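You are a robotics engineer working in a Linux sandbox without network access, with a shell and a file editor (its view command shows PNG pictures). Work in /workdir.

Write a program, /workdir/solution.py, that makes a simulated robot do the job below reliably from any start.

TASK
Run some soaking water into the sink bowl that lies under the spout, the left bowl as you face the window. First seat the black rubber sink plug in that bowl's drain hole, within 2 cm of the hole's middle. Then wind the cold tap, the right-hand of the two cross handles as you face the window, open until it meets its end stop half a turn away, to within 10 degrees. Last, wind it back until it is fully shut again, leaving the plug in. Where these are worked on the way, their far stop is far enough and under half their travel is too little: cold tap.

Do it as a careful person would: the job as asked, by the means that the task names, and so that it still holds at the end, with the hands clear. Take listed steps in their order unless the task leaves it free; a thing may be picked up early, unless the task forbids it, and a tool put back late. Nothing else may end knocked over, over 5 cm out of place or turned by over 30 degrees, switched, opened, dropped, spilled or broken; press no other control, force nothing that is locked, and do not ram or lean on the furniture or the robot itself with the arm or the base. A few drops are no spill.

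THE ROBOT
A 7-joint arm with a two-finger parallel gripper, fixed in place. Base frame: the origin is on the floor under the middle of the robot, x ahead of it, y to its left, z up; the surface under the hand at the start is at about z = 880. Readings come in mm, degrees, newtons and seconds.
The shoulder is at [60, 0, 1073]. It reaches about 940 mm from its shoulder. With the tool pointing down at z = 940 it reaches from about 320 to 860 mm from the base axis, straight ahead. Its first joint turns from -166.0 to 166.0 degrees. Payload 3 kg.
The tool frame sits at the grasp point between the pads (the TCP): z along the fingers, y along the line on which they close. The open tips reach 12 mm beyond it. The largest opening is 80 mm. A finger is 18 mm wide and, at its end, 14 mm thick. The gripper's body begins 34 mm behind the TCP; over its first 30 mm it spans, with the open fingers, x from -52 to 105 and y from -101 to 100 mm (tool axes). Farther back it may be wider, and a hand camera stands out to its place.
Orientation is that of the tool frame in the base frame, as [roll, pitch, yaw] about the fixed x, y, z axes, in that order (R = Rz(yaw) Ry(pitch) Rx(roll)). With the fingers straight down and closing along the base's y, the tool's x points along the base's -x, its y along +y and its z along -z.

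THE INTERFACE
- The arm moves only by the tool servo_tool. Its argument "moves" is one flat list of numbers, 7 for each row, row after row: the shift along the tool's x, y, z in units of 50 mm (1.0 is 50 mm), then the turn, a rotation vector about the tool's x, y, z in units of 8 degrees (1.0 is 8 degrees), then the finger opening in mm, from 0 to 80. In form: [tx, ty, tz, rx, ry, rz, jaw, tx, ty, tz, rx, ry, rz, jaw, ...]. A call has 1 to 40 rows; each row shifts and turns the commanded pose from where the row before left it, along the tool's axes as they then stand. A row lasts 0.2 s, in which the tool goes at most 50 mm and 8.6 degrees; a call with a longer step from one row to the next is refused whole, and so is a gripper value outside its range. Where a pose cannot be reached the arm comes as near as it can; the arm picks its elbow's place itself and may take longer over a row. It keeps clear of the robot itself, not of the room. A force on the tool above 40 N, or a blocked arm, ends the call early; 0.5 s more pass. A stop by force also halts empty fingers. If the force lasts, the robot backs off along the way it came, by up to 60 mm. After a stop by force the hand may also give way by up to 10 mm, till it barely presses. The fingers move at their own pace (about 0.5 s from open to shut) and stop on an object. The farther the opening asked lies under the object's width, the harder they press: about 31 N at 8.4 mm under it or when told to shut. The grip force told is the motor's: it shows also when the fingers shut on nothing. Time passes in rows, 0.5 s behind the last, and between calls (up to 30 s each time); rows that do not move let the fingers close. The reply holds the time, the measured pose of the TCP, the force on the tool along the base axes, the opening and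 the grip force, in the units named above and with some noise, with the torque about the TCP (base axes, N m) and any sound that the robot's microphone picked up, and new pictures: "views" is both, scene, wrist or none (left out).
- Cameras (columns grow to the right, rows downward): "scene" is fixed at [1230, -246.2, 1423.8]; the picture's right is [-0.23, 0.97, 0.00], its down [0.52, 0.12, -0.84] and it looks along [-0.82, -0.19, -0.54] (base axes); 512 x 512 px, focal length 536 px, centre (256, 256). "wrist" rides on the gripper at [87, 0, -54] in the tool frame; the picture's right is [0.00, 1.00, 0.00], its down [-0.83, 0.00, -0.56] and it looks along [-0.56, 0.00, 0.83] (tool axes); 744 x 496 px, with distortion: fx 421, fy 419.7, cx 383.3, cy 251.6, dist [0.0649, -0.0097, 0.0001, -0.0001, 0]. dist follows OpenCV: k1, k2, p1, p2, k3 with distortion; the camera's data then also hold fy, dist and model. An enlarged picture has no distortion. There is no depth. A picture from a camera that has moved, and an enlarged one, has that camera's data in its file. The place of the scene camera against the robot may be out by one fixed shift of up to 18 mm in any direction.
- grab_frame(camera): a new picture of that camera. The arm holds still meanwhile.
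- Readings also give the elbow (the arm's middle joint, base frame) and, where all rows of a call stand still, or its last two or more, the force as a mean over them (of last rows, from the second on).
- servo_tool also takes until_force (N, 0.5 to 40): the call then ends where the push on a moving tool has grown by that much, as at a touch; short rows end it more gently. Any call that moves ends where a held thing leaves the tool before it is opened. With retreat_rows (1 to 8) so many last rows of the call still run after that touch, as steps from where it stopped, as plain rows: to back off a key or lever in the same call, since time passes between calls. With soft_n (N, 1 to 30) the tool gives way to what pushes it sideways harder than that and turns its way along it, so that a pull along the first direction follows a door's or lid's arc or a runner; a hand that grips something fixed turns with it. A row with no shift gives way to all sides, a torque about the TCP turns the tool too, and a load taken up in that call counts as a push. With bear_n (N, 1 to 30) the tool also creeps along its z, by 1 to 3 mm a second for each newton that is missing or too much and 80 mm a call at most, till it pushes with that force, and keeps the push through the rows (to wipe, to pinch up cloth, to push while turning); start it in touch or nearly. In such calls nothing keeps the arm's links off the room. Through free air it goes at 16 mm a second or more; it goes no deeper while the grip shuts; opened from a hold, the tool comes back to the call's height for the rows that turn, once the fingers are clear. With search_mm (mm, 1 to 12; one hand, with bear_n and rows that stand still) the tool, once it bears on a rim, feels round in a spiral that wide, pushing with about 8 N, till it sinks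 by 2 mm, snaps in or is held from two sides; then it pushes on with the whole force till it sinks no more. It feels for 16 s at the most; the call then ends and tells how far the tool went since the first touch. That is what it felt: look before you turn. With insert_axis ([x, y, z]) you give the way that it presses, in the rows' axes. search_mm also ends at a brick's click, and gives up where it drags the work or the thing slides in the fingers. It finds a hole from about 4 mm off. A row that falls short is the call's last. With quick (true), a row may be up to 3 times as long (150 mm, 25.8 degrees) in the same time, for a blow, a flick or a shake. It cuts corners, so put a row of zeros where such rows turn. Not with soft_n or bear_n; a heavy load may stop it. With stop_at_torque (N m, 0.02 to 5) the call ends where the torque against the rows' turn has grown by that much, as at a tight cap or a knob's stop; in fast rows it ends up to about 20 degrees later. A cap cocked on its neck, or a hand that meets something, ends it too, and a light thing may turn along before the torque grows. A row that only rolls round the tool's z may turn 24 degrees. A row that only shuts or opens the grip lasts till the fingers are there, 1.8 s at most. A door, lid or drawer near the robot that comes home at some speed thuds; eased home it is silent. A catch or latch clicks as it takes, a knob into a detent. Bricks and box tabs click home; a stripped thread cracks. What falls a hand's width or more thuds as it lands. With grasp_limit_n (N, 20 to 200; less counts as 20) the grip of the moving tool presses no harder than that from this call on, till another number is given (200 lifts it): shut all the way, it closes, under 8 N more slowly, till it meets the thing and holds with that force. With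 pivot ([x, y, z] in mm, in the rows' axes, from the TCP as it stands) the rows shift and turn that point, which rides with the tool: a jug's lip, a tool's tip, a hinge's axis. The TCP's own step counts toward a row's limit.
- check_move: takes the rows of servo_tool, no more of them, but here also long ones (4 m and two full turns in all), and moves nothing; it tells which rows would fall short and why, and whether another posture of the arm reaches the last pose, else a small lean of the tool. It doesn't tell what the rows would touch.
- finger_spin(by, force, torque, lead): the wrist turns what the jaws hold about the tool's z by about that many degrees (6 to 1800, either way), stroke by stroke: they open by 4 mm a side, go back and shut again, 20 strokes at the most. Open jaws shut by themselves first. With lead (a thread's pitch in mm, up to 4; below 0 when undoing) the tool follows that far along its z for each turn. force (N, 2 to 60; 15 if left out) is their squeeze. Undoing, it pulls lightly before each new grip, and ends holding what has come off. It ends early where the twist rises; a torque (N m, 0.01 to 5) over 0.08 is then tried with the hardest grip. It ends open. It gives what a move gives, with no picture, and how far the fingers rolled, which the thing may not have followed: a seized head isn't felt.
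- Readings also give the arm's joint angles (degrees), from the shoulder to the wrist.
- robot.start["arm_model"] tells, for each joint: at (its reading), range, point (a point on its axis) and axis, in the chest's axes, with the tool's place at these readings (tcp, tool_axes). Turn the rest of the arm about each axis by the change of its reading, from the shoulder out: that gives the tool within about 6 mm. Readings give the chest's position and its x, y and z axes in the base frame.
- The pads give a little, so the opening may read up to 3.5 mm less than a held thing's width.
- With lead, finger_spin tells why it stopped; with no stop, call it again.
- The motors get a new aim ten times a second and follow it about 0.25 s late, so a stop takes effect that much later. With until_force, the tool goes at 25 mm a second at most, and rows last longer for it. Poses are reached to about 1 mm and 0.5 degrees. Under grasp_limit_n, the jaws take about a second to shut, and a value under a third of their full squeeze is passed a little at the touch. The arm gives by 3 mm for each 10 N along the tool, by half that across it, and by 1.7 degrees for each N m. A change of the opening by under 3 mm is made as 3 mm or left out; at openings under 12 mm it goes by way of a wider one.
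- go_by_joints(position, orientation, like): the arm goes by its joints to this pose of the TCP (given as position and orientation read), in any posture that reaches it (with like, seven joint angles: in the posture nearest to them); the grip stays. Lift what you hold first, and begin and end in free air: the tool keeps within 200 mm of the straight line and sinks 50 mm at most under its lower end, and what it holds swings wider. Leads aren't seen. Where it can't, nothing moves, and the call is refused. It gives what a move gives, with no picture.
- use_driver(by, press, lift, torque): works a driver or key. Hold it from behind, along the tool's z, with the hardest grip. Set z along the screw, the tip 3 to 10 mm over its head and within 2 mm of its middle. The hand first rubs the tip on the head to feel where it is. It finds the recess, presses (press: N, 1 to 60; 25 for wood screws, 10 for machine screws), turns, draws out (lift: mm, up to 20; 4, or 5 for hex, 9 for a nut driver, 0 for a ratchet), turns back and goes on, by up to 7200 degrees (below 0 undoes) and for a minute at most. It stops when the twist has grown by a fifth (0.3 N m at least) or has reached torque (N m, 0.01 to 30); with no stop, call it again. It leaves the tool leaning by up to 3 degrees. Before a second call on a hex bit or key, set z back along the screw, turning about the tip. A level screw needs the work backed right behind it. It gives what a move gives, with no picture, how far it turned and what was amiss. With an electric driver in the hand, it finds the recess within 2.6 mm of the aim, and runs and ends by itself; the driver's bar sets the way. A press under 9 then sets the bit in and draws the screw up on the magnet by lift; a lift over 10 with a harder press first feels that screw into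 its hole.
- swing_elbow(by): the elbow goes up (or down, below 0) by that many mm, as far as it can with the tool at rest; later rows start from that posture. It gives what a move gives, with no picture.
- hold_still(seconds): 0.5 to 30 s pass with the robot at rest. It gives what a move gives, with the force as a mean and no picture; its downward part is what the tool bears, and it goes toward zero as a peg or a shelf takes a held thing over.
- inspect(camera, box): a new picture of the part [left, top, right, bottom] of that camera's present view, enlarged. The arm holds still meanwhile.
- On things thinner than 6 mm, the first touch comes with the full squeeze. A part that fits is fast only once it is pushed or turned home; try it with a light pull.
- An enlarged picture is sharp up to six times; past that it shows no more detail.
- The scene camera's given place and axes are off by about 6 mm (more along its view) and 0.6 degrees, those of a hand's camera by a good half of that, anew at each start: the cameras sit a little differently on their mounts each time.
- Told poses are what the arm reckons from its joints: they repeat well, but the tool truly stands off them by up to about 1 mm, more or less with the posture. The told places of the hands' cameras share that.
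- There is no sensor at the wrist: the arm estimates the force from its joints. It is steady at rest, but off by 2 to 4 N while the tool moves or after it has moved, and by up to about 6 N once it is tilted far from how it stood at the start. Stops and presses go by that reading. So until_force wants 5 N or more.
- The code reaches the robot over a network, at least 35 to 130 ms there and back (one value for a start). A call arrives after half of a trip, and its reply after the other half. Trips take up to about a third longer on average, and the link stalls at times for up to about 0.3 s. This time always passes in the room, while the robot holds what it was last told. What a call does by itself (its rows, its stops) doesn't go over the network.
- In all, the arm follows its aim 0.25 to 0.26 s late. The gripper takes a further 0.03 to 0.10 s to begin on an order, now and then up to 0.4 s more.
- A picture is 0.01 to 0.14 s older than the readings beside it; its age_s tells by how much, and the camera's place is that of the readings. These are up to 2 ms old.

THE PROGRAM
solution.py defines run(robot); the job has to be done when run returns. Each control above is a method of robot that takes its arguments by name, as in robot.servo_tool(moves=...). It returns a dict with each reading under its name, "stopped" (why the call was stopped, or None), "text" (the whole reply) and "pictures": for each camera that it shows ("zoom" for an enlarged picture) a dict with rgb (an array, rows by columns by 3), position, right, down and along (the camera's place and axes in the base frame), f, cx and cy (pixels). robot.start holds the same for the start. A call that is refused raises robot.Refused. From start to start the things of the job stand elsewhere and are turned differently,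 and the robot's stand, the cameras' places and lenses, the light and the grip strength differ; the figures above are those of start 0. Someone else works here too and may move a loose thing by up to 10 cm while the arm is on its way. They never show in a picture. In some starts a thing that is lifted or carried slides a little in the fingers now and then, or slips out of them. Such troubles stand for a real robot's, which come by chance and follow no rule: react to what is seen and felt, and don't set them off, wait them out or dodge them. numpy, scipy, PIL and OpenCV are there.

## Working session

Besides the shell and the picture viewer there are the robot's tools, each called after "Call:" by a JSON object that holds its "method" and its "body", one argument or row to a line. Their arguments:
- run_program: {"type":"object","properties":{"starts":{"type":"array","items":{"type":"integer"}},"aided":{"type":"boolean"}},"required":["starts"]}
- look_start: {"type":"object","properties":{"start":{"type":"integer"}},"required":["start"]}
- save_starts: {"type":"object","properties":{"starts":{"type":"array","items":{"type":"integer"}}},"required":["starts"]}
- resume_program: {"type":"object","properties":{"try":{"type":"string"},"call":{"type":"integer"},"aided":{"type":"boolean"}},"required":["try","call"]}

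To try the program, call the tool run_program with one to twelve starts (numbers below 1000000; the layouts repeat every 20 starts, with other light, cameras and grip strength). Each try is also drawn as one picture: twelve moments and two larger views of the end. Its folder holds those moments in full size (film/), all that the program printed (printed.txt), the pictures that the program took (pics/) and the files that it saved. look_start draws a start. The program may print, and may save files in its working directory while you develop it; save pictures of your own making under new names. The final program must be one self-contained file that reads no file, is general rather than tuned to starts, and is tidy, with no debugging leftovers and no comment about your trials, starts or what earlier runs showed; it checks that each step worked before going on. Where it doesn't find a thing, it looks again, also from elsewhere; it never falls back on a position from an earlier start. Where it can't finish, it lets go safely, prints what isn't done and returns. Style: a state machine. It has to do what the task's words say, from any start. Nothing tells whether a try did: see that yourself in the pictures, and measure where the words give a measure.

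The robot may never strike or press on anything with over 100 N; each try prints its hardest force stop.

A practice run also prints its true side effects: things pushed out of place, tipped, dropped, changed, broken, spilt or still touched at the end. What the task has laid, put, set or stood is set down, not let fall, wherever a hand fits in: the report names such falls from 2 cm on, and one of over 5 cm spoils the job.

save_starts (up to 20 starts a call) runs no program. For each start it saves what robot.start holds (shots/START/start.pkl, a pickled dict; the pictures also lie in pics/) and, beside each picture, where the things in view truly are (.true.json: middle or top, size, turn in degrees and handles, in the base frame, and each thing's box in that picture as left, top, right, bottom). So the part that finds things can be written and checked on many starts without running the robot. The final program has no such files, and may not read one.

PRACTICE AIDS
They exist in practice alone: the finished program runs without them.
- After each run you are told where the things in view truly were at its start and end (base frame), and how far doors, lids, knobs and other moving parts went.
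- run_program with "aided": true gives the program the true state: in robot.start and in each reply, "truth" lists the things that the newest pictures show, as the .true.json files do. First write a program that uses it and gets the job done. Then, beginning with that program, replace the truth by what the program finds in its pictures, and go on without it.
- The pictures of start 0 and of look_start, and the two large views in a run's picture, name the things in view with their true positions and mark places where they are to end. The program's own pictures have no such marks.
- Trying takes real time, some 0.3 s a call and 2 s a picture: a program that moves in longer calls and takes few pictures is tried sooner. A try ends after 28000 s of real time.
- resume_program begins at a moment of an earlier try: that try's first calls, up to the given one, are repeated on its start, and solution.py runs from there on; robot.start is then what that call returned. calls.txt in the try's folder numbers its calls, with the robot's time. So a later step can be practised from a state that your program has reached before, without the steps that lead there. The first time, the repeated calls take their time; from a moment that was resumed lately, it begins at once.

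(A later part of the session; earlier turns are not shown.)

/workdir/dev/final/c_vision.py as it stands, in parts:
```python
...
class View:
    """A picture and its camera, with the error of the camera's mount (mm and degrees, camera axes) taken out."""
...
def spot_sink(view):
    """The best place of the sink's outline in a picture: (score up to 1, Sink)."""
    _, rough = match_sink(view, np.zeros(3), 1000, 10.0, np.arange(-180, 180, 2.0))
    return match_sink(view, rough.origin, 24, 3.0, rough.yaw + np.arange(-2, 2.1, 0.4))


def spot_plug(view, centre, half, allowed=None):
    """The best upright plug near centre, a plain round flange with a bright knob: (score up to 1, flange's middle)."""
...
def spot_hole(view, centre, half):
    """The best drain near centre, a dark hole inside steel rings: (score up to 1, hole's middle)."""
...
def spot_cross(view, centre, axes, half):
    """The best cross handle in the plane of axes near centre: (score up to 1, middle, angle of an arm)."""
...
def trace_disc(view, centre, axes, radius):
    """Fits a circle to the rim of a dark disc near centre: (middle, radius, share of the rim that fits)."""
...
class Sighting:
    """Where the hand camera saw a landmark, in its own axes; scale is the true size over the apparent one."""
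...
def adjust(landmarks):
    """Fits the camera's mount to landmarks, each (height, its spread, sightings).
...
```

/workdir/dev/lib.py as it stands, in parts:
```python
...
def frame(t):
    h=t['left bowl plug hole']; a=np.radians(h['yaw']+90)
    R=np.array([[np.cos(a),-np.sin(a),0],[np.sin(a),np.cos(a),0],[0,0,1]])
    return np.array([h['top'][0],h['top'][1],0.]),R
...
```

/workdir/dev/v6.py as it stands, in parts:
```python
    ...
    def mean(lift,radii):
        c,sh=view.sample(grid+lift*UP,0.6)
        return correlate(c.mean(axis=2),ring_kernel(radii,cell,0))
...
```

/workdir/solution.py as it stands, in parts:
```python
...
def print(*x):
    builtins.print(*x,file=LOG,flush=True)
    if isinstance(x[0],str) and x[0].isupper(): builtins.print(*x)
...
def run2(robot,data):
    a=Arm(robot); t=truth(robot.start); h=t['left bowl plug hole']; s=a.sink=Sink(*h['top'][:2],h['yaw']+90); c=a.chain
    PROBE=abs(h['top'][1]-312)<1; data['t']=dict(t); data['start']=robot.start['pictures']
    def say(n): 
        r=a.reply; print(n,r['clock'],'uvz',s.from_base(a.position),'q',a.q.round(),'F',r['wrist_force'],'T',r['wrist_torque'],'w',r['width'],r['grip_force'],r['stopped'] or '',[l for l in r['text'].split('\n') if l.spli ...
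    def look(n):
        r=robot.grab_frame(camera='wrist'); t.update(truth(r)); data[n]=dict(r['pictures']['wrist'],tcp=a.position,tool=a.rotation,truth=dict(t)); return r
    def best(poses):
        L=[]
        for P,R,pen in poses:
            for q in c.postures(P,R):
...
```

```bash
cd /workdir/dev; cat > final/a_consts.py <<'E'
"""Seat the plug in the left sink bowl, wind the cold tap open to its stop, and wind it shut again.

Lengths are in mm and angles in degrees. The sink's frame has its origin on the floor under the left
drain, u towards the window, v to the left and z up; the cameras find where that frame lies.
"""
from collections import Counter
from enum import Enum, auto

import cv2
import numpy as np
from scipy.optimize import least_squares
from scipy.spatial.transform import Rotation as Rot

UP = np.array([0.0, 0.0, 1.0])
LEVEL = np.eye(3)

# The shape of the sink unit, in its own frame.
TOP_Z = 880.0
FLOOR_Z = 745.0
HOLE_Z = 740.0
SEAT_Z = 738.0
HOLE_RADIUS = 22.8
COUNTER_U = -535.0
SINK_FRONT_U = -257.0
WALL_U = 222.0
BOWL_MIDDLES = np.array([[-13.0, 131.0], [-13.0, -379.0]])
BOWL_HALF = np.array([174.0, 229.0])
BOWL_CORNER = 95.0
COLD_TAP = np.array([89.0, -230.0, 1049.0])
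HOT_TAP = np.array([89.0, -54.0, 1036.0])
SPOUT = np.array([[156, -135, 1050], [152, -130, 1170], [120, -88, 1248], [72, -26, 1272], [42, 13, 1245],
                  [42, 13, 1215]], float)
TAP_TRAVEL = 180.0

# The plug; heights are over its foot.
FLANGE_RADIUS = 27.0
FLANGE_HEIGHT = 9.0
KNOB_HEIGHT = 24.0
GRASP_HEIGHT = 28.0

# The hand as balls (x, y, z and radius in the tool frame; the fingers last), and the spread of its camera's mount.
HAND = np.array([[0, 0, -235, 52], [0, 0, -180, 52], [0, 0, -125, 58], [0, -72, -66, 35], [0, -30, -66, 35],
                 [0, 30, -66, 35], [0, 72, -66, 35], [-25, 0, -66, 30], [50, 0, -80, 28], [88, 0, -62, 30],
                 [0, 44, -10, 16], [0, -44, -10, 16]], float)
MOUNT_SPREAD = np.array([3.0, 2.0, 5.0, 0.3, 0.3, 0.3])

# Working distances.
CARRY_Z = 945.0
BOWL_MOUTH_U = -75.0
PLUG_STAND_OFF = 70.0
TAP_STAND_OFF = 100.0


class Trouble(Exception):
    """A step did not work."""
E
cat > final/b_geometry.py <<'E'


# ---------------------------------------------------------------- geometry

def unit(v):
    return np.asarray(v, float) / np.linalg.norm(v)


def cross(a, b):
    return np.array([a[1] * b[2] - a[2] * b[1], a[2] * b[0] - a[0] * b[2], a[0] * b[1] - a[1] * b[0]])


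def turn(axis, degrees):
    x, y, z = axis
    k = np.array([[0, -z, y], [z, 0, -x], [-y, x, 0]])
    a = np.radians(degrees)
    return np.eye(3) + np.sin(a) * k + (1 - np.cos(a)) * k @ k


def tool_axes(z, x):
    z = unit(z)
    x = unit(x - z * (z @ x))
    return np.column_stack([x, cross(z, x), z])


def angle_about(axis, a, b):
    return np.degrees(np.arctan2(axis @ cross(a, b), a @ b - (a @ axis) * (b @ axis)))


def wrap(angle, period=360.0):
    return (angle + period / 2) % period - period / 2


def apart(a, b):
    """Distance on the level."""
    return float(np.linalg.norm(a[:2] - b[:2]))


def segment_distance(points, a, b):
    k = np.clip((points - a) @ (b - a) / ((b - a) @ (b - a)), 0, 1)
    return np.linalg.norm(points - a - k[:, None] * (b - a), axis=1)


def box_distance(points, low, high):
    """Distance to a box; negative inside it."""
    out = np.maximum(np.asarray(low) - points, points - np.asarray(high))
    return np.linalg.norm(np.maximum(out, 0), axis=-1) + np.minimum(out.max(axis=-1), 0)


def hand_balls(position, rotation):
    return np.column_stack([HAND[:, :3] @ rotation.T + position, HAND[:, 3]])


class Sink:
    """Where the sink unit stands, and how much room it leaves."""

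    def __init__(self, x, y, yaw):
        self.origin = np.array([x, y, 0.0])
        self.yaw = yaw
        self.axes = turn(UP, yaw)
        self.u, self.v = self.axes[:, 0], self.axes[:, 1]
        self.wall_axes = np.column_stack([-self.v, -UP, self.u])

    def to_base(self, points):
        return np.asarray(points, float) @ self.axes.T + self.origin

    def from_base(self, points):
        return (np.asarray(points, float) - self.origin) @ self.axes

    def inside_rim(self, points):
        """How far points lie inside a bowl's rim, seen from above; negative outside."""
        flat, core = self.from_base(points)[..., :2], BOWL_HALF - BOWL_CORNER
        return BOWL_CORNER - np.min([box_distance(flat, middle - core, middle + core) for middle in BOWL_MIDDLES], axis=0)

    def clearance(self, balls, in_bowl=False):
        """The least gap between balls and the kitchen. Unless in_bowl, the worktop counts as shut and strewn."""
        p, far = self.from_base(balls[:, :3]), 5000
        if in_bowl:
            side, above = self.inside_rim(balls[:, :3]) - 15, p[:, 2] - TOP_Z
            top = np.where((side > 0) & (above > 0), np.hypot(side, above), np.maximum(side, above))
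        else:
            top = box_distance(p, [COUNTER_U, -far, 0], [far, far, TOP_Z + 30])
        gaps = [top, WALL_U - p[:, 0],
                box_distance(p, [-190, -far, 0], [far, -610, 1150]),
                box_distance(p, [-230, 480, 0], [far, far, 1150])]
        gaps += [segment_distance(p, tap + [15, 0, 0], tap + [130, 0, 0]) - 40 for tap in (COLD_TAP, HOT_TAP)]
        gaps += [segment_distance(p, a, b) - 18 for a, b in zip(SPOUT, SPOUT[1:])]
        return (np.min(gaps, axis=0) - balls[:, 3]).min()

    def mouth(self, position):
        """The place over the nearest bowl from which the hand goes down into it, in front of the taps."""
        v = self.from_base(position)[1]
        middle = min(BOWL_MIDDLES[:, 1], key=lambda m: abs(m - v))
        return self.to_base([BOWL_MOUTH_U, np.clip(v, middle - 80, middle + 80), CARRY_Z])

    def way_down(self, position):
        """The waypoints that lead to a place in a bowl; none for a place in free air."""
        if position[2] > TOP_Z + 15 or self.inside_rim(position) < 0:
            return []
        mouth = self.mouth(position)
        return [mouth, np.append((mouth + position)[:2] / 2, max(position[2], TOP_Z - 30))]


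def two_turns(a1, a2, p, q):
    """The pairs of angles about a1 and a2 that together turn p into q."""
    c, n = a1 @ a2, cross(a1, a2)
    k1, k2 = (a1 @ q - c * (a2 @ p)) / (1 - c * c), (a2 @ p - c * (a1 @ q)) / (1 - c * c)
    rest = (p @ p - k1 * k1 - k2 * k2 - 2 * k1 * k2 * c) / (n @ n)
    if rest < 0:
        return []
    between = [k1 * a1 + k2 * a2 + sign * np.sqrt(rest) * n for sign in (1, -1)]
    return [(angle_about(a1, m, q), angle_about(a2, p, m)) for m in between]


class Chain:
    """The arm's kinematics."""

    def __init__(self, start):
        model, chest, origin = start["arm_model"], np.array(start["chest axes"]).T, np.array(start["chest position"])
        self.at = np.array(model["at"])
        self.low, self.high = np.array(model["range"]).T
        self.point = np.array(model["point"]) @ chest.T + origin
        self.axis = np.array([unit(chest @ a) for a in model["axis"]])
        self.tcp = chest @ model["tcp"] + origin
        self.tool = Rot.from_matrix(chest @ np.array(model["tool_axes"]).T).as_matrix()
        self.shoulder = self.point[1]

    def forward(self, q):
        """The tool's position and rotation, and the joints' points and axes."""
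        rot, shift, points, axes = np.eye(3), np.zeros(3), [], []
        for point, axis, angle in zip(self.point, self.axis, q - self.at):
            points.append(rot @ point + shift)
            axes.append(rot @ axis)
            rot = rot @ turn(axis, angle)
            shift = points[-1] - rot @ point
        return rot @ self.tcp + shift, rot @ self.tool, points, axes

    def margin(self, q):
        return np.minimum(q - self.low, self.high - q).min()

    def postures(self, position, rotation, step=8.0):
        """All joint angles that reach a pose, with the last joint sampled in steps."""
        p, a = self.point, self.axis
        wrist, middle = p[4], (self.low + self.high) / 2
        whole = rotation @ self.tool.T
        fore, upper = wrist - p[3], self.shoulder - p[3]
        straight = angle_about(a[3], fore, upper)
        found = []
        for q7 in np.arange(self.low[6] + step / 2, self.high[6], step):
            back = turn(a[6], self.at[6] - q7)
            rot = whole @ back
            shift = whole @ (p[6] - back @ p[6] - self.tcp) + position
            span = rot @ wrist + shift - self.shoulder
            cosine = (fore @ fore + upper @ upper - span @ span) / (2 * np.linalg.norm(fore) * np.linalg.norm(upper))
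            if abs(cosine) > 1:
                continue
            d4 = straight - np.degrees(np.arccos(cosine))
            r4 = turn(a[3], d4)
            for d5, d6 in two_turns(a[4], a[5], rot.T @ (self.shoulder - shift) - wrist, r4.T @ upper - fore):
                r3 = rot @ turn(a[5], -d6) @ turn(a[4], -d5) @ r4.T
                for d1, d2 in two_turns(a[0], a[1], a[2], r3 @ a[2]):
                    d3 = angle_about(a[2], a[1], turn(a[1], -d2) @ turn(a[0], -d1) @ r3 @ a[1])
                    q = wrap(self.at + [d1, d2, d3, d4, d5, d6, q7 - self.at[6]] - middle) + middle
                    if self.margin(q) > 0:
                        found.append(q)
        return found

    def balls(self, q):
        """Balls that cover the arm and the hand."""
        tcp, rot, p, a = self.forward(q)
        arm = [(*(p[1] + (p[2] - p[1]) * k), 65) for k in (0.4, 0.75)]
        arm += [(*(p[3] + a[3] * k), 62) for k in (-55, 55)]
        arm += [(*(p[4] - a[4] * k), 62) for k in (300, 220)]
        arm += [(*(p[4] - a[4] * k + a[5] * 72), 55) for k in (150, 75, 0)]
        arm += [(*p[4], 55)]
        return np.vstack([arm, hand_balls(tcp, rot)])
E
cat > final/d_motion.py <<'E'


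# ---------------------------------------------------------------- motion

class Arm:
    """Moves the robot and keeps its latest readings."""

    def __init__(self, robot):
        self.robot = robot
        self.chain = Chain(robot.start)
        self.sink = None
        self.jaw = 80.0
        self.refused = []
        self.note(robot.start)

    def note(self, reply):
        self.position = np.array(reply["position"], float)
        self.rotation = Rot.from_euler("xyz", reply["orientation"], degrees=True).as_matrix()
        self.q = np.array(reply["joint angles"], float)
        self.width = reply["width"]
        return reply

    def servo(self, steps, **options):
        """Runs rows of six numbers at the present opening; tells whether they were stopped."""
        for i in range(0, len(steps), 40):
            moves = [float(x) for step in steps[i:i + 40] for x in (*step, self.jaw)]
            if self.note(self.robot.servo_tool(moves=moves, **options))["stopped"]:
                return True
        return False

    def steps_to(self, position, rotation, step):
        shift, spin = position - self.position, Rot.from_matrix(self.rotation.T @ rotation).as_rotvec(degrees=True)
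        n = int(max(np.linalg.norm(shift) / step, np.linalg.norm(spin) / 6)) + 1
        turned = [self.rotation @ Rot.from_rotvec(spin * k / n, degrees=True).as_matrix() for k in range(n)]
        return [[*(now.T @ shift / n / 50), *(spin / n / 8)] for now in turned]

    def glide(self, position, rotation=None, step=30.0):
        """Goes straight through free air."""
        rotation = self.rotation if rotation is None else rotation
        for tolerance in (1.5, 6.0):
            if self.servo(self.steps_to(position, rotation, step)):
                raise Trouble("the hand was stopped on its way")
            if np.linalg.norm(position - self.position) < tolerance:
                return
        raise Trouble("the hand fell short of its aim")

    def feel(self, position, force, step):
        """Goes straight until it meets this force; tells whether it did."""
        return self.servo(self.steps_to(position, self.rotation, step), until_force=force)

    def roll(self, degrees, step, **options):
        """Turns about the fingers' axis; tells whether it was stopped."""
        n = int(abs(degrees) / step) + 1
        return self.servo([[0, 0, 0, 0, 0, degrees / n / 8]] * n, **options)

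    def grip(self, jaw):
        self.jaw = jaw
        self.servo([[0] * 6] * 3)

    def wait(self, seconds):
        self.note(self.robot.hold_still(seconds=seconds))

    def room(self, q, fingers=True, in_bowl=False):
        """The least gap of a posture to the kitchen, the robot's own column and its stand's post."""
        balls = self.chain.balls(q)
        hand, shoulder = balls[-len(HAND):], self.chain.shoulder
        column = segment_distance(hand[:, :3], shoulder - 333 * UP, shoulder) - hand[:, 3] - 85
        post = np.linalg.norm(balls[:, :2] - [-165, 165], axis=1) - balls[:, 3] - 50
        kitchen = self.sink.clearance(balls if fingers else balls[:-2], in_bowl)
        return min(kitchen, column.min(), post.min())

    def postures(self, position, rotation, step=8.0):
        return [q for q in self.chain.postures(position, rotation, step)
                if all(np.abs(q - bad).max() > 15 for bad in self.refused)]

    def posture_like(self, like, position, rotation):
        """The posture for a pose that is nearest to another, clear of the joints' ends."""
        postures = self.postures(position, rotation, 2.0)
        if not postures:
            raise Trouble("a pose is out of reach")
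        return min(postures, key=lambda q: np.abs(q - like).sum() - 15 * min(self.chain.margin(q), 6))

    def ease(self, q, **where):
        """How good a posture is to go to from the present one."""
        return 6 * min(self.chain.margin(q), 8) + min(self.room(q, **where), 30) - 0.08 * np.abs(q - self.q).sum()

    def route(self, goal, attempt):
        """Postures to pass so that the arm keeps off the kitchen; each attempt gives another route."""
        need = min(25.0, self.room(self.q) - 3, self.room(goal) - 3)

        def free(a, b):
            return all(self.room(a + (b - a) * k) >= need for k in np.linspace(0, 1, int(np.abs(b - a).max() / 4) + 2))

        if attempt == 0 and free(self.q, goal):
            return [goal]
        random = np.random.default_rng(attempt)
        for spread in np.linspace(8 + 6 * attempt, 50, 600):
            via = self.q + (goal - self.q) * random.uniform(0.15, 0.85) + random.normal(0, spread, 7)
            via = np.clip(via, self.chain.low + 5, self.chain.high - 5)
            if self.room(via) > need and free(self.q, via) and free(via, goal):
                return [via, goal]
        raise Trouble("the arm has no free way")

    def follow(self, goal):
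        """Goes to a posture along the straight line between the joint angles."""
        begin = self.q
        for k in np.linspace(0, 1, int(np.abs(goal - begin).max() / 60) + 2)[1:]:
            q = begin + (goal - begin) * k
            position, rotation = self.chain.forward(q)[:2]
            orientation = Rot.from_matrix(rotation).as_euler("xyz", degrees=True)
            reply = self.robot.go_by_joints(position=position.tolist(), orientation=orientation.tolist(), like=q.tolist())
            if self.note(reply)["stopped"]:
                raise Trouble("the arm was stopped on its way")

    def travel(self, goal):
        """Goes to a posture in free air."""
        self.leave_bowl()
        for attempt in range(4):
            try:
                for q in self.route(goal, attempt):
                    self.follow(q)
                return
            except self.robot.Refused:
                continue
        self.refused.append(goal)
        raise Trouble("the arm refuses a posture")

    def leave_bowl(self):
        for position in reversed(self.sink.way_down(self.position)):
            self.glide(position)

    def go(self, position, rotation, like):
        """Goes to a pose in free air or in a bowl, in a posture near the given one."""
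        first, *rest = self.sink.way_down(position) + [position]
        self.travel(self.posture_like(like, first, rotation))
        for waypoint in rest:
            self.glide(waypoint, rotation)
E
cat > final/e_plans.py <<'E'


# ---------------------------------------------------------------- choosing poses

def best_plan(plans, what):
    """Of (merit, rotation, posture) triples, the best rotation and posture."""
    if not plans:
        raise Trouble(f"the arm cannot reach {what}")
    return max(plans, key=lambda plan: plan[0])[1:]


def outward(arm, position):
    return unit((position - arm.chain.shoulder) * [1, 1, 0])


def plan_pose(arm, position, rotations, what):
    plans = [(arm.ease(q), rotation, q) for rotation in rotations for q in arm.postures(position, rotation)]
    return best_plan(plans, what)


def plan_grasp(arm, position):
    """Upright if the arm can; close to its own column it leans the hand."""
    sink, out = arm.sink, outward(arm, position)
    way = sink.way_down(position)
    choices = [(turn(UP, yaw) @ tool_axes(-UP, sink.v), 0) for yaw in range(0, 360, 30)]
    choices += [(tool_axes(-UP - np.tan(np.radians(lean)) * out, side * out), 25 + 2 * lean)
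                for lean in range(5, 35, 5) for side in (1, -1)]
    plans = []
    for rotation, cost in choices:
        if way:
            tight = min(sink.clearance(hand_balls(place, rotation)[:-2], in_bowl=True) for place in way + [position])
            cost -= 4 * min(tight, 25)
        plans += [(arm.ease(q, fingers=False, in_bowl=True) - cost, rotation, q) for q in arm.postures(position, rotation)]
    return best_plan(plans, "the plug")


def plan_seat(arm):
    """The camera to the left, where the bowl has room; at the end of the arm's reach the hand leans a little."""
    position = arm.sink.to_base([0, 0, SEAT_Z + GRASP_HEIGHT])
    upright = turn(UP, 8) @ tool_axes(-UP, arm.sink.v)
    plans = []
    for lean in range(7):
        rotation = turn(cross(outward(arm, position), UP), lean) @ upright
        plans += [(min(arm.chain.margin(q), 8) + 0.5 * min(q[3] - 25, 15) - 0.8 * lean - 0.05 * abs(q[4]), rotation, q)
                  for q in arm.postures(position, rotation, 4.0) if q[1] > 0]
    return best_plan(plans, "the drain")


def plan_wind(arm, middle, angle, opening):
    """Fingers between the cross's arms and nearly along its spindle, with the wrist free to turn to both stops."""
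    sink, chain = arm.sink, arm.chain
    plans = []
    for tilt in (0, 3, 6, 9, 12):
        for side in range(0, 360, 30) if tilt else [0]:
            z = turn(turn(sink.u, side) @ UP, tilt) @ sink.u
            for quarter in range(4):
                rotation = tool_axes(z, turn(sink.u, angle + 45 + 90 * quarter) @ sink.wall_axes[:, 0])
                plans += [(3 * min(chain.margin(q), 5) - tilt - 0.01 * np.abs(q - arm.q).sum(), rotation, q)
                          for q in arm.postures(middle, rotation, 4.0)
                          if chain.low[6] + TAP_TRAVEL + 25 < q[6] + opening < chain.high[6] - 15 and arm.room(q) > -60]
    return best_plan(plans, "the cold tap")
E
cat > final/f_job.py <<'E'


# ---------------------------------------------------------------- the job

class State(Enum):
    LOCATE_SINK = auto()
    SURVEY = auto()
    FIND_PLUG = auto()
    HOVER = auto()
    CALIBRATE = auto()
    GRASP = auto()
    SHIFT_PLUG = auto()
    CARRY = auto()
    SEAT = auto()
    CHECK_PLUG = auto()
    FIND_TAP = auto()
    GRIP_TAP = auto()
    OPEN_TAP = auto()
    SHUT_TAP = auto()
    CHECK_TAP = auto()
    WITHDRAW = auto()
    RECOVER = auto()
    END = auto()


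class Job:
    """Each state is a method of its name that returns the next state; Trouble leads to RECOVER."""

    MAX_VISITS = 30
    MAX_TROUBLES = 8

    def __init__(self, robot):
        self.robot = robot
        self.arm = Arm(robot)
        self.mount = np.zeros(6)
        self.landmarks = []
        self.surveyed = False
        self.plug = None            # the foot of the plug, where it was last seen
        self.grasp_plan = None
        self.holding = None         # None, "plug" or "tap"
        self.pressed_home = False
        self.seated = False
        self.tap = None             # the middle of the cold tap's cross
        self.wind_plan = None
        self.shut_angle = None      # of an arm of the cross, clockwise from the right
        self.opening = 0.0
        self.opened = False
        self.shut = True
        self.troubles = 0

    @property
    def sink(self):
        return self.arm.sink

    def run(self):
        state, visits = State.LOCATE_SINK, Counter()
        while state is not State.END:
            visits[state] += 1
            try:
                if visits[state] > self.MAX_VISITS:
                    raise Trouble("too many attempts")
                state = getattr(self, state.name.lower())()
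            except (Trouble, self.robot.Refused) as trouble:
                print(f"{state.name}: {trouble}")
                self.troubles += 1
                state = State.END if self.troubles > self.MAX_TROUBLES + 1 else State.RECOVER
        self.report()

    def report(self):
        steps = {"the plug is not seated": self.seated, "the cold tap was not wound open to its stop": self.opened,
                 "the cold tap is not shut": self.shut}
        undone = [text for text, done in steps.items() if not done]
        print("Not done: " + "; ".join(undone) + "." if undone else
              "Done: the plug is seated, and the cold tap was opened to its stop and shut again.")

    def look(self, camera="wrist"):
        picture = self.arm.note(self.robot.grab_frame(camera=camera))["pictures"][camera]
        return View(picture, self.mount if camera == "wrist" else np.zeros(6))

    def look_over(self, v):
        """Looks down on the counter and the bowls from high up."""
        sink = self.sink
        rotation = tool_axes(-UP - 0.12 * sink.u, -sink.u)
        self.arm.travel(plan_pose(self.arm, sink.to_base([-420, v, 1340]), [rotation], "a place to look from")[1])
        return self.look()

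    # The sink

    def locate_sink(self):
        """A first fix from the start pictures; failing that, from the camera turned to other sides."""
        fits = [spot_sink(View(picture)) for picture in self.robot.start["pictures"].values()]
        for _ in range(3):
            if max(score for score, _ in fits) > 0.45:
                break
            self.arm.roll(90 if self.arm.q[6] < 0 and len(fits) < 4 else -110, 15)
            fits.append(spot_sink(self.look()))
        score, sink = max(fits, key=lambda fit: fit[0])
        if score < 0.3:
            raise Trouble("the sink is not in sight")
        self.arm.sink = sink
        return State.SURVEY

    def survey(self):
        """A close fix from over the counter, with both bowls in the picture."""
        ahead = self.sink.from_base(np.zeros(3))[1]
        for aside in (0, -150, 150):
            score, sink = spot_sink(self.look_over(np.clip(-125, ahead - 200, ahead + 200) + aside))
            if score > 0.5:
                self.surveyed = apart(sink.origin, self.sink.origin) < 100 and abs(wrap(sink.yaw - self.sink.yaw)) < 5
                self.arm.sink = sink
                return State.FIND_PLUG if self.surveyed else State.SURVEY
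        raise Trouble("the bowls are not in sight")

    # The plug

    def see_plug(self, view, foot, half, allowed=None):
        """Looks for the plug near a foot point and notes where it is."""
        score, flange = spot_plug(view, foot + FLANGE_HEIGHT * UP, half, allowed)
        if score > 0.3:
            self.plug = flange - FLANGE_HEIGHT * UP
        return score > 0.3

    def see_plug_anywhere(self, view):
        sink = self.sink
        return (self.see_plug(view, sink.to_base([-370, -125, TOP_Z]), 700, lambda at: sink.inside_rim(at) < 0)
                or self.see_plug(view, sink.to_base([0, -125, FLOOR_Z]), 500, lambda at: sink.inside_rim(at) > 30))

    def find_plug(self):
        """Looks over the counter from three places, then into the bowls."""
        arm, sink = self.arm, self.sink
        arm.grip(80)
        for v in (-125, 100, -350):
            if self.see_plug_anywhere(self.look_over(v)):
                return State.HOVER
        for middle in BOWL_MIDDLES:
            for side in (1, -1):
                position = sink.to_base([-120, middle[1] - 30 * side, CARRY_Z + 50])
                rotations = [turn(UP, yaw) @ tool_axes(-UP, side * sink.v) for yaw in (-15, 0, 15)]
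                arm.travel(plan_pose(arm, position, rotations, "a place over the bowl")[1])
                if self.see_plug(self.look(), sink.to_base([*middle, FLOOR_Z]), 260, lambda at: sink.inside_rim(at) > 30):
                    return State.HOVER
        raise Trouble("the plug is not in sight")

    def hover(self):
        """Brings the hand over the plug and looks whether it is still there."""
        aim = self.plug
        self.grasp_plan = rotation, posture = plan_grasp(self.arm, aim + GRASP_HEIGHT * UP)
        self.arm.go(aim + GRASP_HEIGHT * UP - PLUG_STAND_OFF * rotation[:, 2], rotation, posture)
        if not self.see_plug(self.look(), aim, 130):
            return State.FIND_PLUG
        if apart(self.plug, aim) > 20:
            self.arm.wait(1)
            return State.HOVER
        return State.GRASP if self.landmarks or aim[2] < TOP_Z - 10 else State.CALIBRATE

    def calibrate(self):
        """Sees the plug from three sides, which tells both its place and the error of the camera's mount."""
        arm, height, sightings = self.arm, TOP_Z + FLANGE_HEIGHT, []
        begin, last_joint = arm.q, np.eye(7)[6]
        rolls = max(((0, 75, 150), (0, -75, -150), (0, 75, -75)), key=lambda angles: min(
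            min(arm.room(begin + a * last_joint), 5 * arm.chain.margin(begin + a * last_joint), 30) for a in angles))
        for angle in rolls:
            if angle:
                arm.travel(begin + angle * last_joint)
            view = self.look()
            if not self.see_plug(view, self.plug, 130):
                return State.FIND_PLUG
            flange, radius, share = trace_disc(view, self.plug + FLANGE_HEIGHT * UP, LEVEL, FLANGE_RADIUS)
            if share > 0.4:
                sightings.append(Sighting(view, flange, FLANGE_RADIUS / radius))
        if len(sightings) == len(rolls):
            mount, flange, misfit = adjust([(height, 0.7, sightings)])
            if misfit < 4:
                self.mount, self.landmarks = mount, [(height, 0.7, sightings)]
                self.plug = np.append(flange[:2], TOP_Z)
        return State.HOVER

    def grasp(self):
        """Lowers the fingers round the knob, watching that the plug stays put, and lifts it."""
        arm, (rotation, _) = self.arm, self.grasp_plan
        arm.grip(45)
        aim = self.plug
        arm.glide(aim + GRASP_HEIGHT * UP - 25 * rotation[:, 2], rotation, step=15)
        stayed = self.see_plug(self.look(), aim, 40) and apart(self.plug, aim) < 4
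        if stayed:
            goal = aim + GRASP_HEIGHT * UP
            if arm.feel(goal, 10, step=5):
                arm.glide(arm.position - 2 * rotation[:, 2])
            stayed = arm.position[2] < goal[2] + 8
        if stayed:
            arm.grip(0)
            self.holding = "plug"
            arm.glide(arm.position + 37 * UP, step=10)
            if self.has_plug():
                return State.CARRY if rotation[2, 2] < -0.999 else State.SHIFT_PLUG
            self.let_go()
        else:
            arm.glide(arm.position - 45 * rotation[:, 2])
        arm.wait(1)
        return State.HOVER

    def has_plug(self):
        return 7 < self.arm.width < 22

    def keep_plug(self):
        if not self.has_plug():
            self.holding = None
            raise Trouble("the plug has left the fingers")

    def let_go(self):
        self.arm.grip(45)
        self.holding = None

    def put_down(self):
        """Lowers the plug until it stands, and lets it go there."""
        arm = self.arm
        ground = FLOOR_Z if self.sink.inside_rim(arm.position) > 0 else TOP_Z
        stand = np.append(arm.position[:2], ground + GRASP_HEIGHT)
        arm.feel(stand - 12 * UP, 7, step=5)
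        self.let_go()
        self.plug = np.append(arm.position[:2], ground)
        arm.glide(arm.position + 45 * UP, step=15)

    def shift_plug(self):
        """Sets a plug taken with a leaning hand down where the hand can take it upright."""
        arm = self.arm
        position = self.sink.to_base([-340, 40, CARRY_Z])
        rotations = [turn(UP, yaw) @ self.grasp_plan[0] for yaw in range(0, 360, 20)]
        arm.travel(plan_pose(arm, position, rotations, "the counter")[1])
        self.keep_plug()
        self.put_down()
        return State.HOVER

    def carry(self):
        """Takes the plug low over the counter to the left bowl, and finds the drain hole."""
        arm, sink = self.arm, self.sink
        rotation, posture = plan_seat(arm)
        if sink.inside_rim(arm.position) < 0:
            arm.go(sink.to_base([-320, 50, CARRY_Z]), rotation, posture)
            self.keep_plug()
        for aside in (0, 40, 80):
            arm.go(sink.mouth(sink.origin) + aside * sink.v, rotation, posture)
            self.keep_plug()
            if self.see_hole(60):
                return State.SEAT
        raise Trouble("the drain hole is not in sight")

    def see_hole(self, half):
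        """Looks for the drain hole and pins the sink's frame to it."""
        view = self.look()
        score, hole = spot_hole(view, self.sink.to_base([0, 0, HOLE_Z]), half)
        hole, radius, share = trace_disc(view, hole, LEVEL, HOLE_RADIUS)
        seen = score > 0.45 and share > 0.45 and abs(radius - HOLE_RADIUS) < 1
        if seen:
            self.arm.sink = Sink(*hole[:2], self.sink.yaw)
        return seen

    def seat(self):
        """Lowers the plug into the hole, feeling round if it lands on the collar, and presses it home."""
        arm, home = self.arm, SEAT_Z + GRASP_HEIGHT
        rotation, over = arm.rotation, self.sink.to_base([0, 0, home + 85])
        for position in self.sink.way_down(over)[1:] + [over]:
            arm.glide(position, rotation)
        self.keep_plug()
        self.see_hole(8)
        for offset in (0, 5, -5, 0):
            aim = self.sink.to_base([0, 0, home]) + offset * rotation[:, 0]
            arm.glide(aim + 16 * UP, rotation, step=20)
            self.keep_plug()
            if arm.feel(aim - 10 * UP, 7, step=2) and arm.position[2] < home + 4.5:
                break
        arm.feel(arm.position - 12 * UP, 22, step=1)
        self.pressed_home = abs(arm.position[2] - home) < 4.5
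        self.let_go()
        arm.glide(self.sink.to_base([0, 0, home + 55]), rotation, step=15)
        return State.CHECK_PLUG

    def check_plug(self):
        seat = self.sink.to_base([0, 0, SEAT_Z])
        if not self.see_plug(self.look(), seat, 100):
            raise Trouble("the plug is not in sight at the drain")
        off = apart(self.plug, seat)
        if off < (8 if self.pressed_home else 3):
            self.seated = True
            return State.FIND_TAP
        self.plug[2] = SEAT_Z if off < 6 else FLOOR_Z
        return State.HOVER

    # The tap

    def see_cross(self, near, half):
        """The sighting of the cross and the angle of one of its arms, or None."""
        view = self.look()
        score, middle, angle = spot_cross(view, near, self.sink.wall_axes, half)
        return (Sighting(view, middle, range_error=0.05), angle) if score > 0.45 else None

    def find_tap(self):
        """Sees the cross from three sides, further back if need be."""
        arm, near = self.arm, self.sink.to_base(COLD_TAP)
        for position in self.sink.way_down(arm.position)[:1]:
            arm.leave_bowl()
            arm.glide(position - 95 * self.sink.u + 105 * UP)
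        rotation, posture = plan_wind(arm, near, 0, 0)
        for stand_off, half in ((TAP_STAND_OFF, 30), (TAP_STAND_OFF + 50, 60)):
            begin, seen = arm.posture_like(posture, near - stand_off * rotation[:, 2], rotation), []
            for angle in (-180, -90, 0):
                q = begin.copy()
                q[6] = max(q[6] + angle, arm.chain.low[6] + 5)
                arm.travel(q)
                seen.append(self.see_cross(near, half))
            seen = [sight for sight in seen if sight]
            if len(seen) < 2:
                continue
            mount, middle, misfit = adjust(self.landmarks + [(COLD_TAP[2], 10, [sighting for sighting, _ in seen])])
            angles = seen[0][1] + wrap(np.array([angle for _, angle in seen]) - seen[0][1], 90)
            if misfit < 5 and np.ptp(angles) < 5:
                self.mount, self.tap = mount, middle
                if self.shut_angle is None:
                    self.shut_angle = angles.mean()
                self.note_opening(angles.mean())
                return State.GRIP_TAP
        raise Trouble("the cold tap is not in sight")

    def note_opening(self, angle):
        """The cross looks alike each quarter turn; the wrist's count tells which quarter it is in."""
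        self.opening += wrap(self.shut_angle - angle - self.opening, 90)
        self.opening += 90 * (self.opening < -10)

    def grip_tap(self):
        arm = self.arm
        rotation, posture = plan_wind(arm, self.tap, self.shut_angle - self.opening, self.opening)
        arm.go(self.tap - TAP_STAND_OFF * rotation[:, 2], rotation, posture)
        arm.grip(62)
        arm.glide(self.tap - 30 * rotation[:, 2], rotation, step=15)
        self.holding = "tap"
        arm.feel(self.tap, 10, step=5)
        if np.linalg.norm(arm.position - self.tap) > 6:
            raise Trouble("the fingers do not get round the cross")
        arm.grip(26)
        if not self.has_cross():
            raise Trouble("the fingers do not sit between the cross's arms")
        return State.SHUT_TAP if self.opened else State.OPEN_TAP

    def has_cross(self):
        return 30 < self.arm.width < 42

    def wind(self, goal):
        """Winds to the stop at this opening, harder if the tap is stiff before it; tells whether it got there."""
        arm, way = self.arm, 1 if goal > 0 else -1
        for torque in (0.8, 1.3, 1.8):
            stopped = False
            while not stopped and way * (goal - self.opening) > -12 and self.has_cross():
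                before = arm.rotation
                stopped = arm.roll(-way * min(55, way * (goal - self.opening) + 15), 5, stop_at_torque=torque)
                turned = angle_about(before[:, 2], arm.rotation[:, 0], before[:, 0])
                self.opening += turned
                stopped = stopped or abs(turned) < 1
            if way * (goal - self.opening) < 3:
                return stopped and self.has_cross()
        return False

    def open_tap(self):
        self.shut = False
        self.opened = self.wind(TAP_TRAVEL)
        if not self.opened:
            raise Trouble(f"the cold tap did not meet its stop, and is {self.opening:.0f} degrees open")
        self.look()
        self.look("scene")
        return State.SHUT_TAP

    def shut_tap(self):
        if not self.wind(0.0):
            raise Trouble(f"the cold tap did not meet its seat, and is {self.opening:.0f} degrees open")
        self.leave_tap()
        return State.CHECK_TAP

    def leave_tap(self):
        self.arm.grip(62)
        self.holding = None
        self.arm.glide(self.arm.position - TAP_STAND_OFF * self.arm.rotation[:, 2], step=15)

    def check_tap(self):
        """The cross has to stand as it did before it was opened."""
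        seen = self.see_cross(self.tap, 10)
        if not seen:
            raise Trouble("the cold tap is not in sight")
        self.note_opening(seen[1])
        self.shut = self.opening < 4
        return State.WITHDRAW if self.shut else State.GRIP_TAP

    # The end, and troubles

    def withdraw(self):
        self.look_over(-125)
        self.look("scene")
        return State.END

    def recover(self):
        """Lets go safely, then takes up the first step that is not done, while attempts are left."""
        arm = self.arm
        if self.holding == "tap":
            self.shut = self.wind(0.0) if self.has_cross() else self.shut
            self.leave_tap()
        elif self.holding == "plug" and self.has_plug():
            self.put_down()
        elif self.holding:
            self.let_go()
        if self.sink:
            arm.leave_bowl()
        if self.troubles >= self.MAX_TROUBLES or (self.opened and self.shut):
            return State.END
        if not self.surveyed:
            return State.SURVEY if self.sink else State.LOCATE_SINK
        return State.FIND_TAP if self.seated else State.FIND_PLUG


def run(robot):
    Job(robot).run()
E
cat > dbg.py <<'E'


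import builtins as _b
np.set_printoptions(precision=1, suppress=True, linewidth=200)
_LOG = open('log.txt', 'w')
def _log(*x): _b.print(*x, file=_LOG, flush=True)
def _wrap(owner, name, show):
    f = getattr(owner, name) if isinstance(owner, type) else owner[name]
    def g(*a, **k):
        r = f(*a, **k); show(name, a, k, r); return r
    if isinstance(owner, type): setattr(owner, name, g)
    else: owner[name] = g
def _pos(a): return (a.sink.from_base(a.position) if a.sink else a.position)
_note = Arm.note
def _n(self, r):
    self.last = r; return _note(self, r)
Arm.note = _n
for _s in State:
    if _s is not State.END:
        _wrap(Job, _s.name.lower(), lambda n, a, k, r: _log(n.upper(), '->', r.name, 't', a[0].arm.last['clock'], _pos(a[0].arm), 'w', a[0].arm.width, 'q', a[0].arm.q.round()))
for _f in ('feel', 'roll', 'grip'):
    _wrap(Arm, _f, lambda n, a, k, r: _log('   ', n, a[1] if n != 'feel' else '', r, _pos(a[0]), 'F', a[0].last['wrist_force'], 'T', a[0].last['wrist_torque'], 'w', a[0].width, a[0].last['grip_force']))
_wrap(globals(), 'spot_sink', lambda n, a, k, r: _log('   ', n, round(r[0], 2), r[1].origin, round(r[1].yaw, 1)))
for _f in ('spot_plug', 'spot_hole', 'spot_cross'):
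    _wrap(globals(), _f, lambda n, a, k, r: _log('   ', n, round(r[0], 2), *r[1:]))
_wrap(globals(), 'trace_disc', lambda n, a, k, r: _log('   ', n, r[0], round(r[1], 1), round(r[2], 2)))
_wrap(globals(), 'adjust', lambda n, a, k, r: _log('   ', n, r[0], r[1], round(r[2], 1)))
for _f in ('plan_grasp', 'plan_seat', 'plan_wind'):
    _wrap(globals(), _f, lambda n, a, k, r: _log('   ', n, r[0][:, 2] @ a[0].sink.axes * 57.3, r[1].round()))
_wrap(Arm, 'route', lambda n, a, k, r: len(r) > 1 and _log('    via', r[0].round(), a[2]))
_wrap(Job, 'wind', lambda n, a, k, r: _log('   ', n, r, round(a[0].opening, 1)))
E
cat > build.sh <<'E'
#!/bin/sh
cd /workdir/dev; cat final/[a-f]_*.py > ../solution.py
[ "$1" = dbg ] && cat dbg.py >> ../solution.py
python -m py_compile ../solution.py; wc ../solution.py; rm -rf ../__pycache__
E
chmod +x build.sh; ./build.sh dbg
```

```text
 1091  6162 49292 ../solution.py
```

Call:
{"method": "run_program", "body": {
  "starts": [100,101,102]
}}

```text
start 100: the program crashed; ended at 9 s after 3 calls; force stops 0; side effects: none; picture: runs/007_start100/film.png
truly, at the start (base frame, mm): sink plug middle [317.0, -328.0, 895.0], turned -36.0 degrees; left bowl plug hole top [734.0, -363.0, 738.0], turned -135.0 degrees; cold tap middle [642.0, -596.0, 1049.0], turned to 0.0 degrees (shut 0.0, open 180.0)
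truly, at the end (base frame, mm): sink plug middle [317.0, -328.0, 895.0], turned -36.0 degrees; left bowl plug hole top [734.0, -363.0, 738.0], turned -135.0 degrees; cold tap middle [642.0, -596.0, 1049.0], turned to 0.0 degrees (shut 0.0, open 180.0)
truly, parts that move: cold tap turns from 0 (shut) to 180 (open) degrees: 0 at the start, 0 to 0 on the way, 0 at the end
Traceback (most recent call last):
  File "solution.py", line 1060, in run
    Job(robot).run()
    ~~~~~~~~~~~~~~^^
  File "solution.py", line 704, in run
    state = getattr(self, state.name.lower())()
  File "solution.py", line 1070, in g
    r = f(*a, **k); show(name, a, k, r); return r
  File "solution.py", line 749, in survey
    score, sink = spot_sink(self.look_over(np.clip(-125, ahead - 200, ahead + 200) + aside))
                            ~~~~~~~~~~~~~~^^^^^^^^^^^^^^^^^^^^^^^^^^^^^^^^^^^^^^^^^^^^^^^^^
  File "solution.py", line 727, in look_over
    return self.look()
           ~~~~~~~~~^^
  File "solution.py", line 719, in look
    picture = self.arm.note(self.robot.grab_frame(camera=camera))["pictures"][camera]
              ~~~~~~~~~~~~~^^^^^^^^^^^^^^^^^^^^^^^^^^^^^^^^^^^^^^
  File "solution.py", line 1076, in _n
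    self.last = r; return _note(self, r)
                          ~~~~~^^^^^^^^^
  File "solution.py", line 461, in note
    self.position = np.array(reply["position"], float)
                             ~~~~~^^^^^^^^^^^^
KeyError: 'position'

start 101: the program crashed; ended at 9 s after 3 calls; force stops 0; side effects: none; picture: runs/007_start101/film.png
truly, at the start (base frame, mm): sink plug middle [218.0, -344.0, 895.0], turned 167.0 degrees; left bowl plug hole top [212.0, -726.0, 738.0], turned -180.0 degrees; cold tap middle [-18.0, -826.0, 1049.0], turned to 0.0 degrees (shut 0.0, open 180.0)
truly, at the end (base frame, mm): sink plug middle [218.0, -344.0, 895.0], turned 167.0 degrees; left bowl plug hole top [212.0, -726.0, 738.0], turned -180.0 degrees; cold tap middle [-18.0, -826.0, 1049.0], turned to 0.0 degrees (shut 0.0, open 180.0)
truly, parts that move: cold tap turns from 0 (shut) to 180 (open) degrees: 0 at the start, 0 to 0 on the way, 0 at the end
Traceback (most recent call last):
  File "solution.py", line 1060, in run
    Job(robot).run()
    ~~~~~~~~~~~~~~^^
  File "solution.py", line 704, in run
    state = getattr(self, state.name.lower())()
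  File "solution.py", line 1070, in g
    r = f(*a, **k); show(name, a, k, r); return r
  File "solution.py", line 749, in survey
    score, sink = spot_sink(self.look_over(np.clip(-125, ahead - 200, ahead + 200) + aside))
                            ~~~~~~~~~~~~~~^^^^^^^^^^^^^^^^^^^^^^^^^^^^^^^^^^^^^^^^^^^^^^^^^
  File "solution.py", line 727, in look_over
    return self.look()
           ~~~~~~~~~^^
  File "solution.py", line 719, in look
    picture = self.arm.note(self.robot.grab_frame(camera=camera))["pictures"][camera]
              ~~~~~~~~~~~~~^^^^^^^^^^^^^^^^^^^^^^^^^^^^^^^^^^^^^^
  File "solution.py", line 1076, in _n
    self.last = r; return _note(self, r)
                          ~~~~~^^^^^^^^^
  File "solution.py", line 461, in note
    self.position = np.array(reply["position"], float)
                             ~~~~~^^^^^^^^^^^^
KeyError: 'position'

start 102: the program crashed; ended at 11 s after 4 calls; force stops 0; side effects: none; picture: runs/007_start102/film.png
truly, at the start (base frame, mm): sink plug middle [118.0, -427.0, 895.0], turned 146.0 degrees; left bowl plug hole top [262.0, -726.0, 738.0], turned -180.0 degrees; cold tap middle [32.0, -826.0, 1049.0], turned to 0.0 degrees (shut 0.0, open 180.0)
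truly, at the end (base frame, mm): sink plug middle [118.0, -427.0, 895.0], turned 146.0 degrees; left bowl plug hole top [262.0, -726.0, 738.0], turned -180.0 degrees; cold tap middle [32.0, -826.0, 1049.0], turned to 0.0 degrees (shut 0.0, open 180.0)
truly, parts that move: cold tap turns from 0 (shut) to 180 (open) degrees: 0 at the start, 0 to 0 on the way, 0 at the end
Traceback (most recent call last):
  File "solution.py", line 1060, in run
    Job(robot).run()
    ~~~~~~~~~~~~~~^^
  File "solution.py", line 704, in run
    state = getattr(self, state.name.lower())()
  File "solution.py", line 1070, in g
    r = f(*a, **k); show(name, a, k, r); return r
  File "solution.py", line 749, in survey
    score, sink = spot_sink(self.look_over(np.clip(-125, ahead - 200, ahead + 200) + aside))
                            ~~~~~~~~~~~~~~^^^^^^^^^^^^^^^^^^^^^^^^^^^^^^^^^^^^^^^^^^^^^^^^^
  File "solution.py", line 727, in look_over
    return self.look()
           ~~~~~~~~~^^
  File "solution.py", line 719, in look
    picture = self.arm.note(self.robot.grab_frame(camera=camera))["pictures"][camera]
              ~~~~~~~~~~~~~^^^^^^^^^^^^^^^^^^^^^^^^^^^^^^^^^^^^^^
  File "solution.py", line 1076, in _n
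    self.last = r; return _note(self, r)
                          ~~~~~^^^^^^^^^
  File "solution.py", line 461, in note
    self.position = np.array(reply["position"], float)
                             ~~~~~^^^^^^^^^^^^
KeyError: 'position'
```

Call:
{"method": "run_program", "body": {
  "starts": [103,104,105]
}}

```text
start 103: the program ran to its end; ended at 241 s after 241 calls; force stops 0; side effects: none; picture: runs/008_start103/film.png
truly, at the start (base frame, mm): sink plug middle [197.0, -402.0, 895.0], turned -11.0 degrees; left bowl plug hole top [699.0, -328.0, 738.0], turned -135.0 degrees; cold tap middle [606.0, -561.0, 1049.0], turned to 0.0 degrees (shut 0.0, open 180.0); pot lid middle [183.0, -829.0, 1023.0], turned -130.0 degrees
truly, at the end (base frame, mm): sink plug middle [197.0, -402.0, 895.0], turned -11.0 degrees; left bowl plug hole top [699.0, -328.0, 738.0], turned -135.0 degrees; cold tap middle [606.0, -561.0, 1049.0], turned to 0.0 degrees (shut 0.0, open 180.0)
truly, parts that move: cold tap turns from 0 (shut) to 180 (open) degrees: 0 at the start, 0 to 0 on the way, 0 at the end
HOVER: too many attempts
HOVER: too many attempts
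HOVER: too many attempts
HOVER: too many attempts
HOVER: too many attempts
HOVER: too many attempts
HOVER: too many attempts
HOVER: too many attempts
Not done: the plug is not seated; the cold tap was not wound open to its stop.

start 104: the program ran to its end; ended at 410 s after 332 calls; force stops 0; side effects: none; picture: runs/008_start104/film.png
truly, at the start (base frame, mm): sink plug middle [113.0, -380.0, 895.0], turned -23.0 degrees; left bowl plug hole top [212.0, -726.0, 738.0], turned -180.0 degrees; cold tap middle [-18.0, -826.0, 1049.0], turned to 0.0 degrees (shut 0.0, open 180.0); swivel spout middle [147.0, -828.0, 1215.0], turned to 0.0 degrees (shut 0.0, open 104.0); hot tap middle [158.0, -826.0, 1036.0], turned to 0.0 degrees (shut 0.0, open 180.0)
truly, at the end (base frame, mm): sink plug middle [113.0, -380.0, 895.0], turned -23.0 degrees; left bowl plug hole top [212.0, -726.0, 738.0], turned -180.0 degrees; cold tap middle [-18.0, -826.0, 1049.0], turned to 0.0 degrees (shut 0.0, open 180.0)
truly, parts that move: cold tap turns from 0 (shut) to 180 (open) degrees: 0 at the start, 0 to 0 on the way, 0 at the end; swivel spout turns from 0 (shut) to 104 (open) degrees: 0 at the start, 0 to 0 on the way, 0 at the end; hot tap turns from 0 (shut) to 180 (open) degrees: 0 at the start, 0 to 0 on the way, 0 at the end
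FIND_PLUG: too many attempts
FIND_PLUG: too many attempts
FIND_PLUG: too many attempts
FIND_PLUG: too many attempts
FIND_PLUG: too many attempts
FIND_PLUG: too many attempts
FIND_PLUG: too many attempts
FIND_PLUG: too many attempts
Not done: the plug is not seated; the cold tap was not wound open to its stop.

start 105: the program ran to its end; ended at 141 s after 79 calls; force stops 0; side effects: none; picture: runs/008_start105/film.png
truly, at the start (base frame, mm): sink plug middle [265.0, 181.0, 895.0], turned -30.0 degrees; left bowl plug hole top [726.0, 312.0, 738.0], turned -90.0 degrees; cold tap middle [826.0, 82.0, 1049.0], turned to 0.0 degrees (shut 0.0, open 180.0)
truly, at the end (base frame, mm): sink plug middle [727.0, 311.0, 753.0], turned 38.0 degrees; left bowl plug hole top [726.0, 312.0, 738.0], turned -90.0 degrees; cold tap middle [826.0, 82.0, 1049.0], turned to 0.0 degrees (shut 0.0, open 180.0)
truly, parts that move: cold tap turns from 0 (shut) to 180 (open) degrees: 0 at the start, 0 to 180 on the way, 0 at the end; hot tap turns from 0 (shut) to 180 (open) degrees: 0 at the start, 0 to 0 on the way, 0 at the end; swivel spout turns from 0 (shut) to 104 (open) degrees: 0 at the start, 0 to 0 on the way, 0 at the end
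Done: the plug is seated, and the cold tap was opened to its stop and shut again.
```

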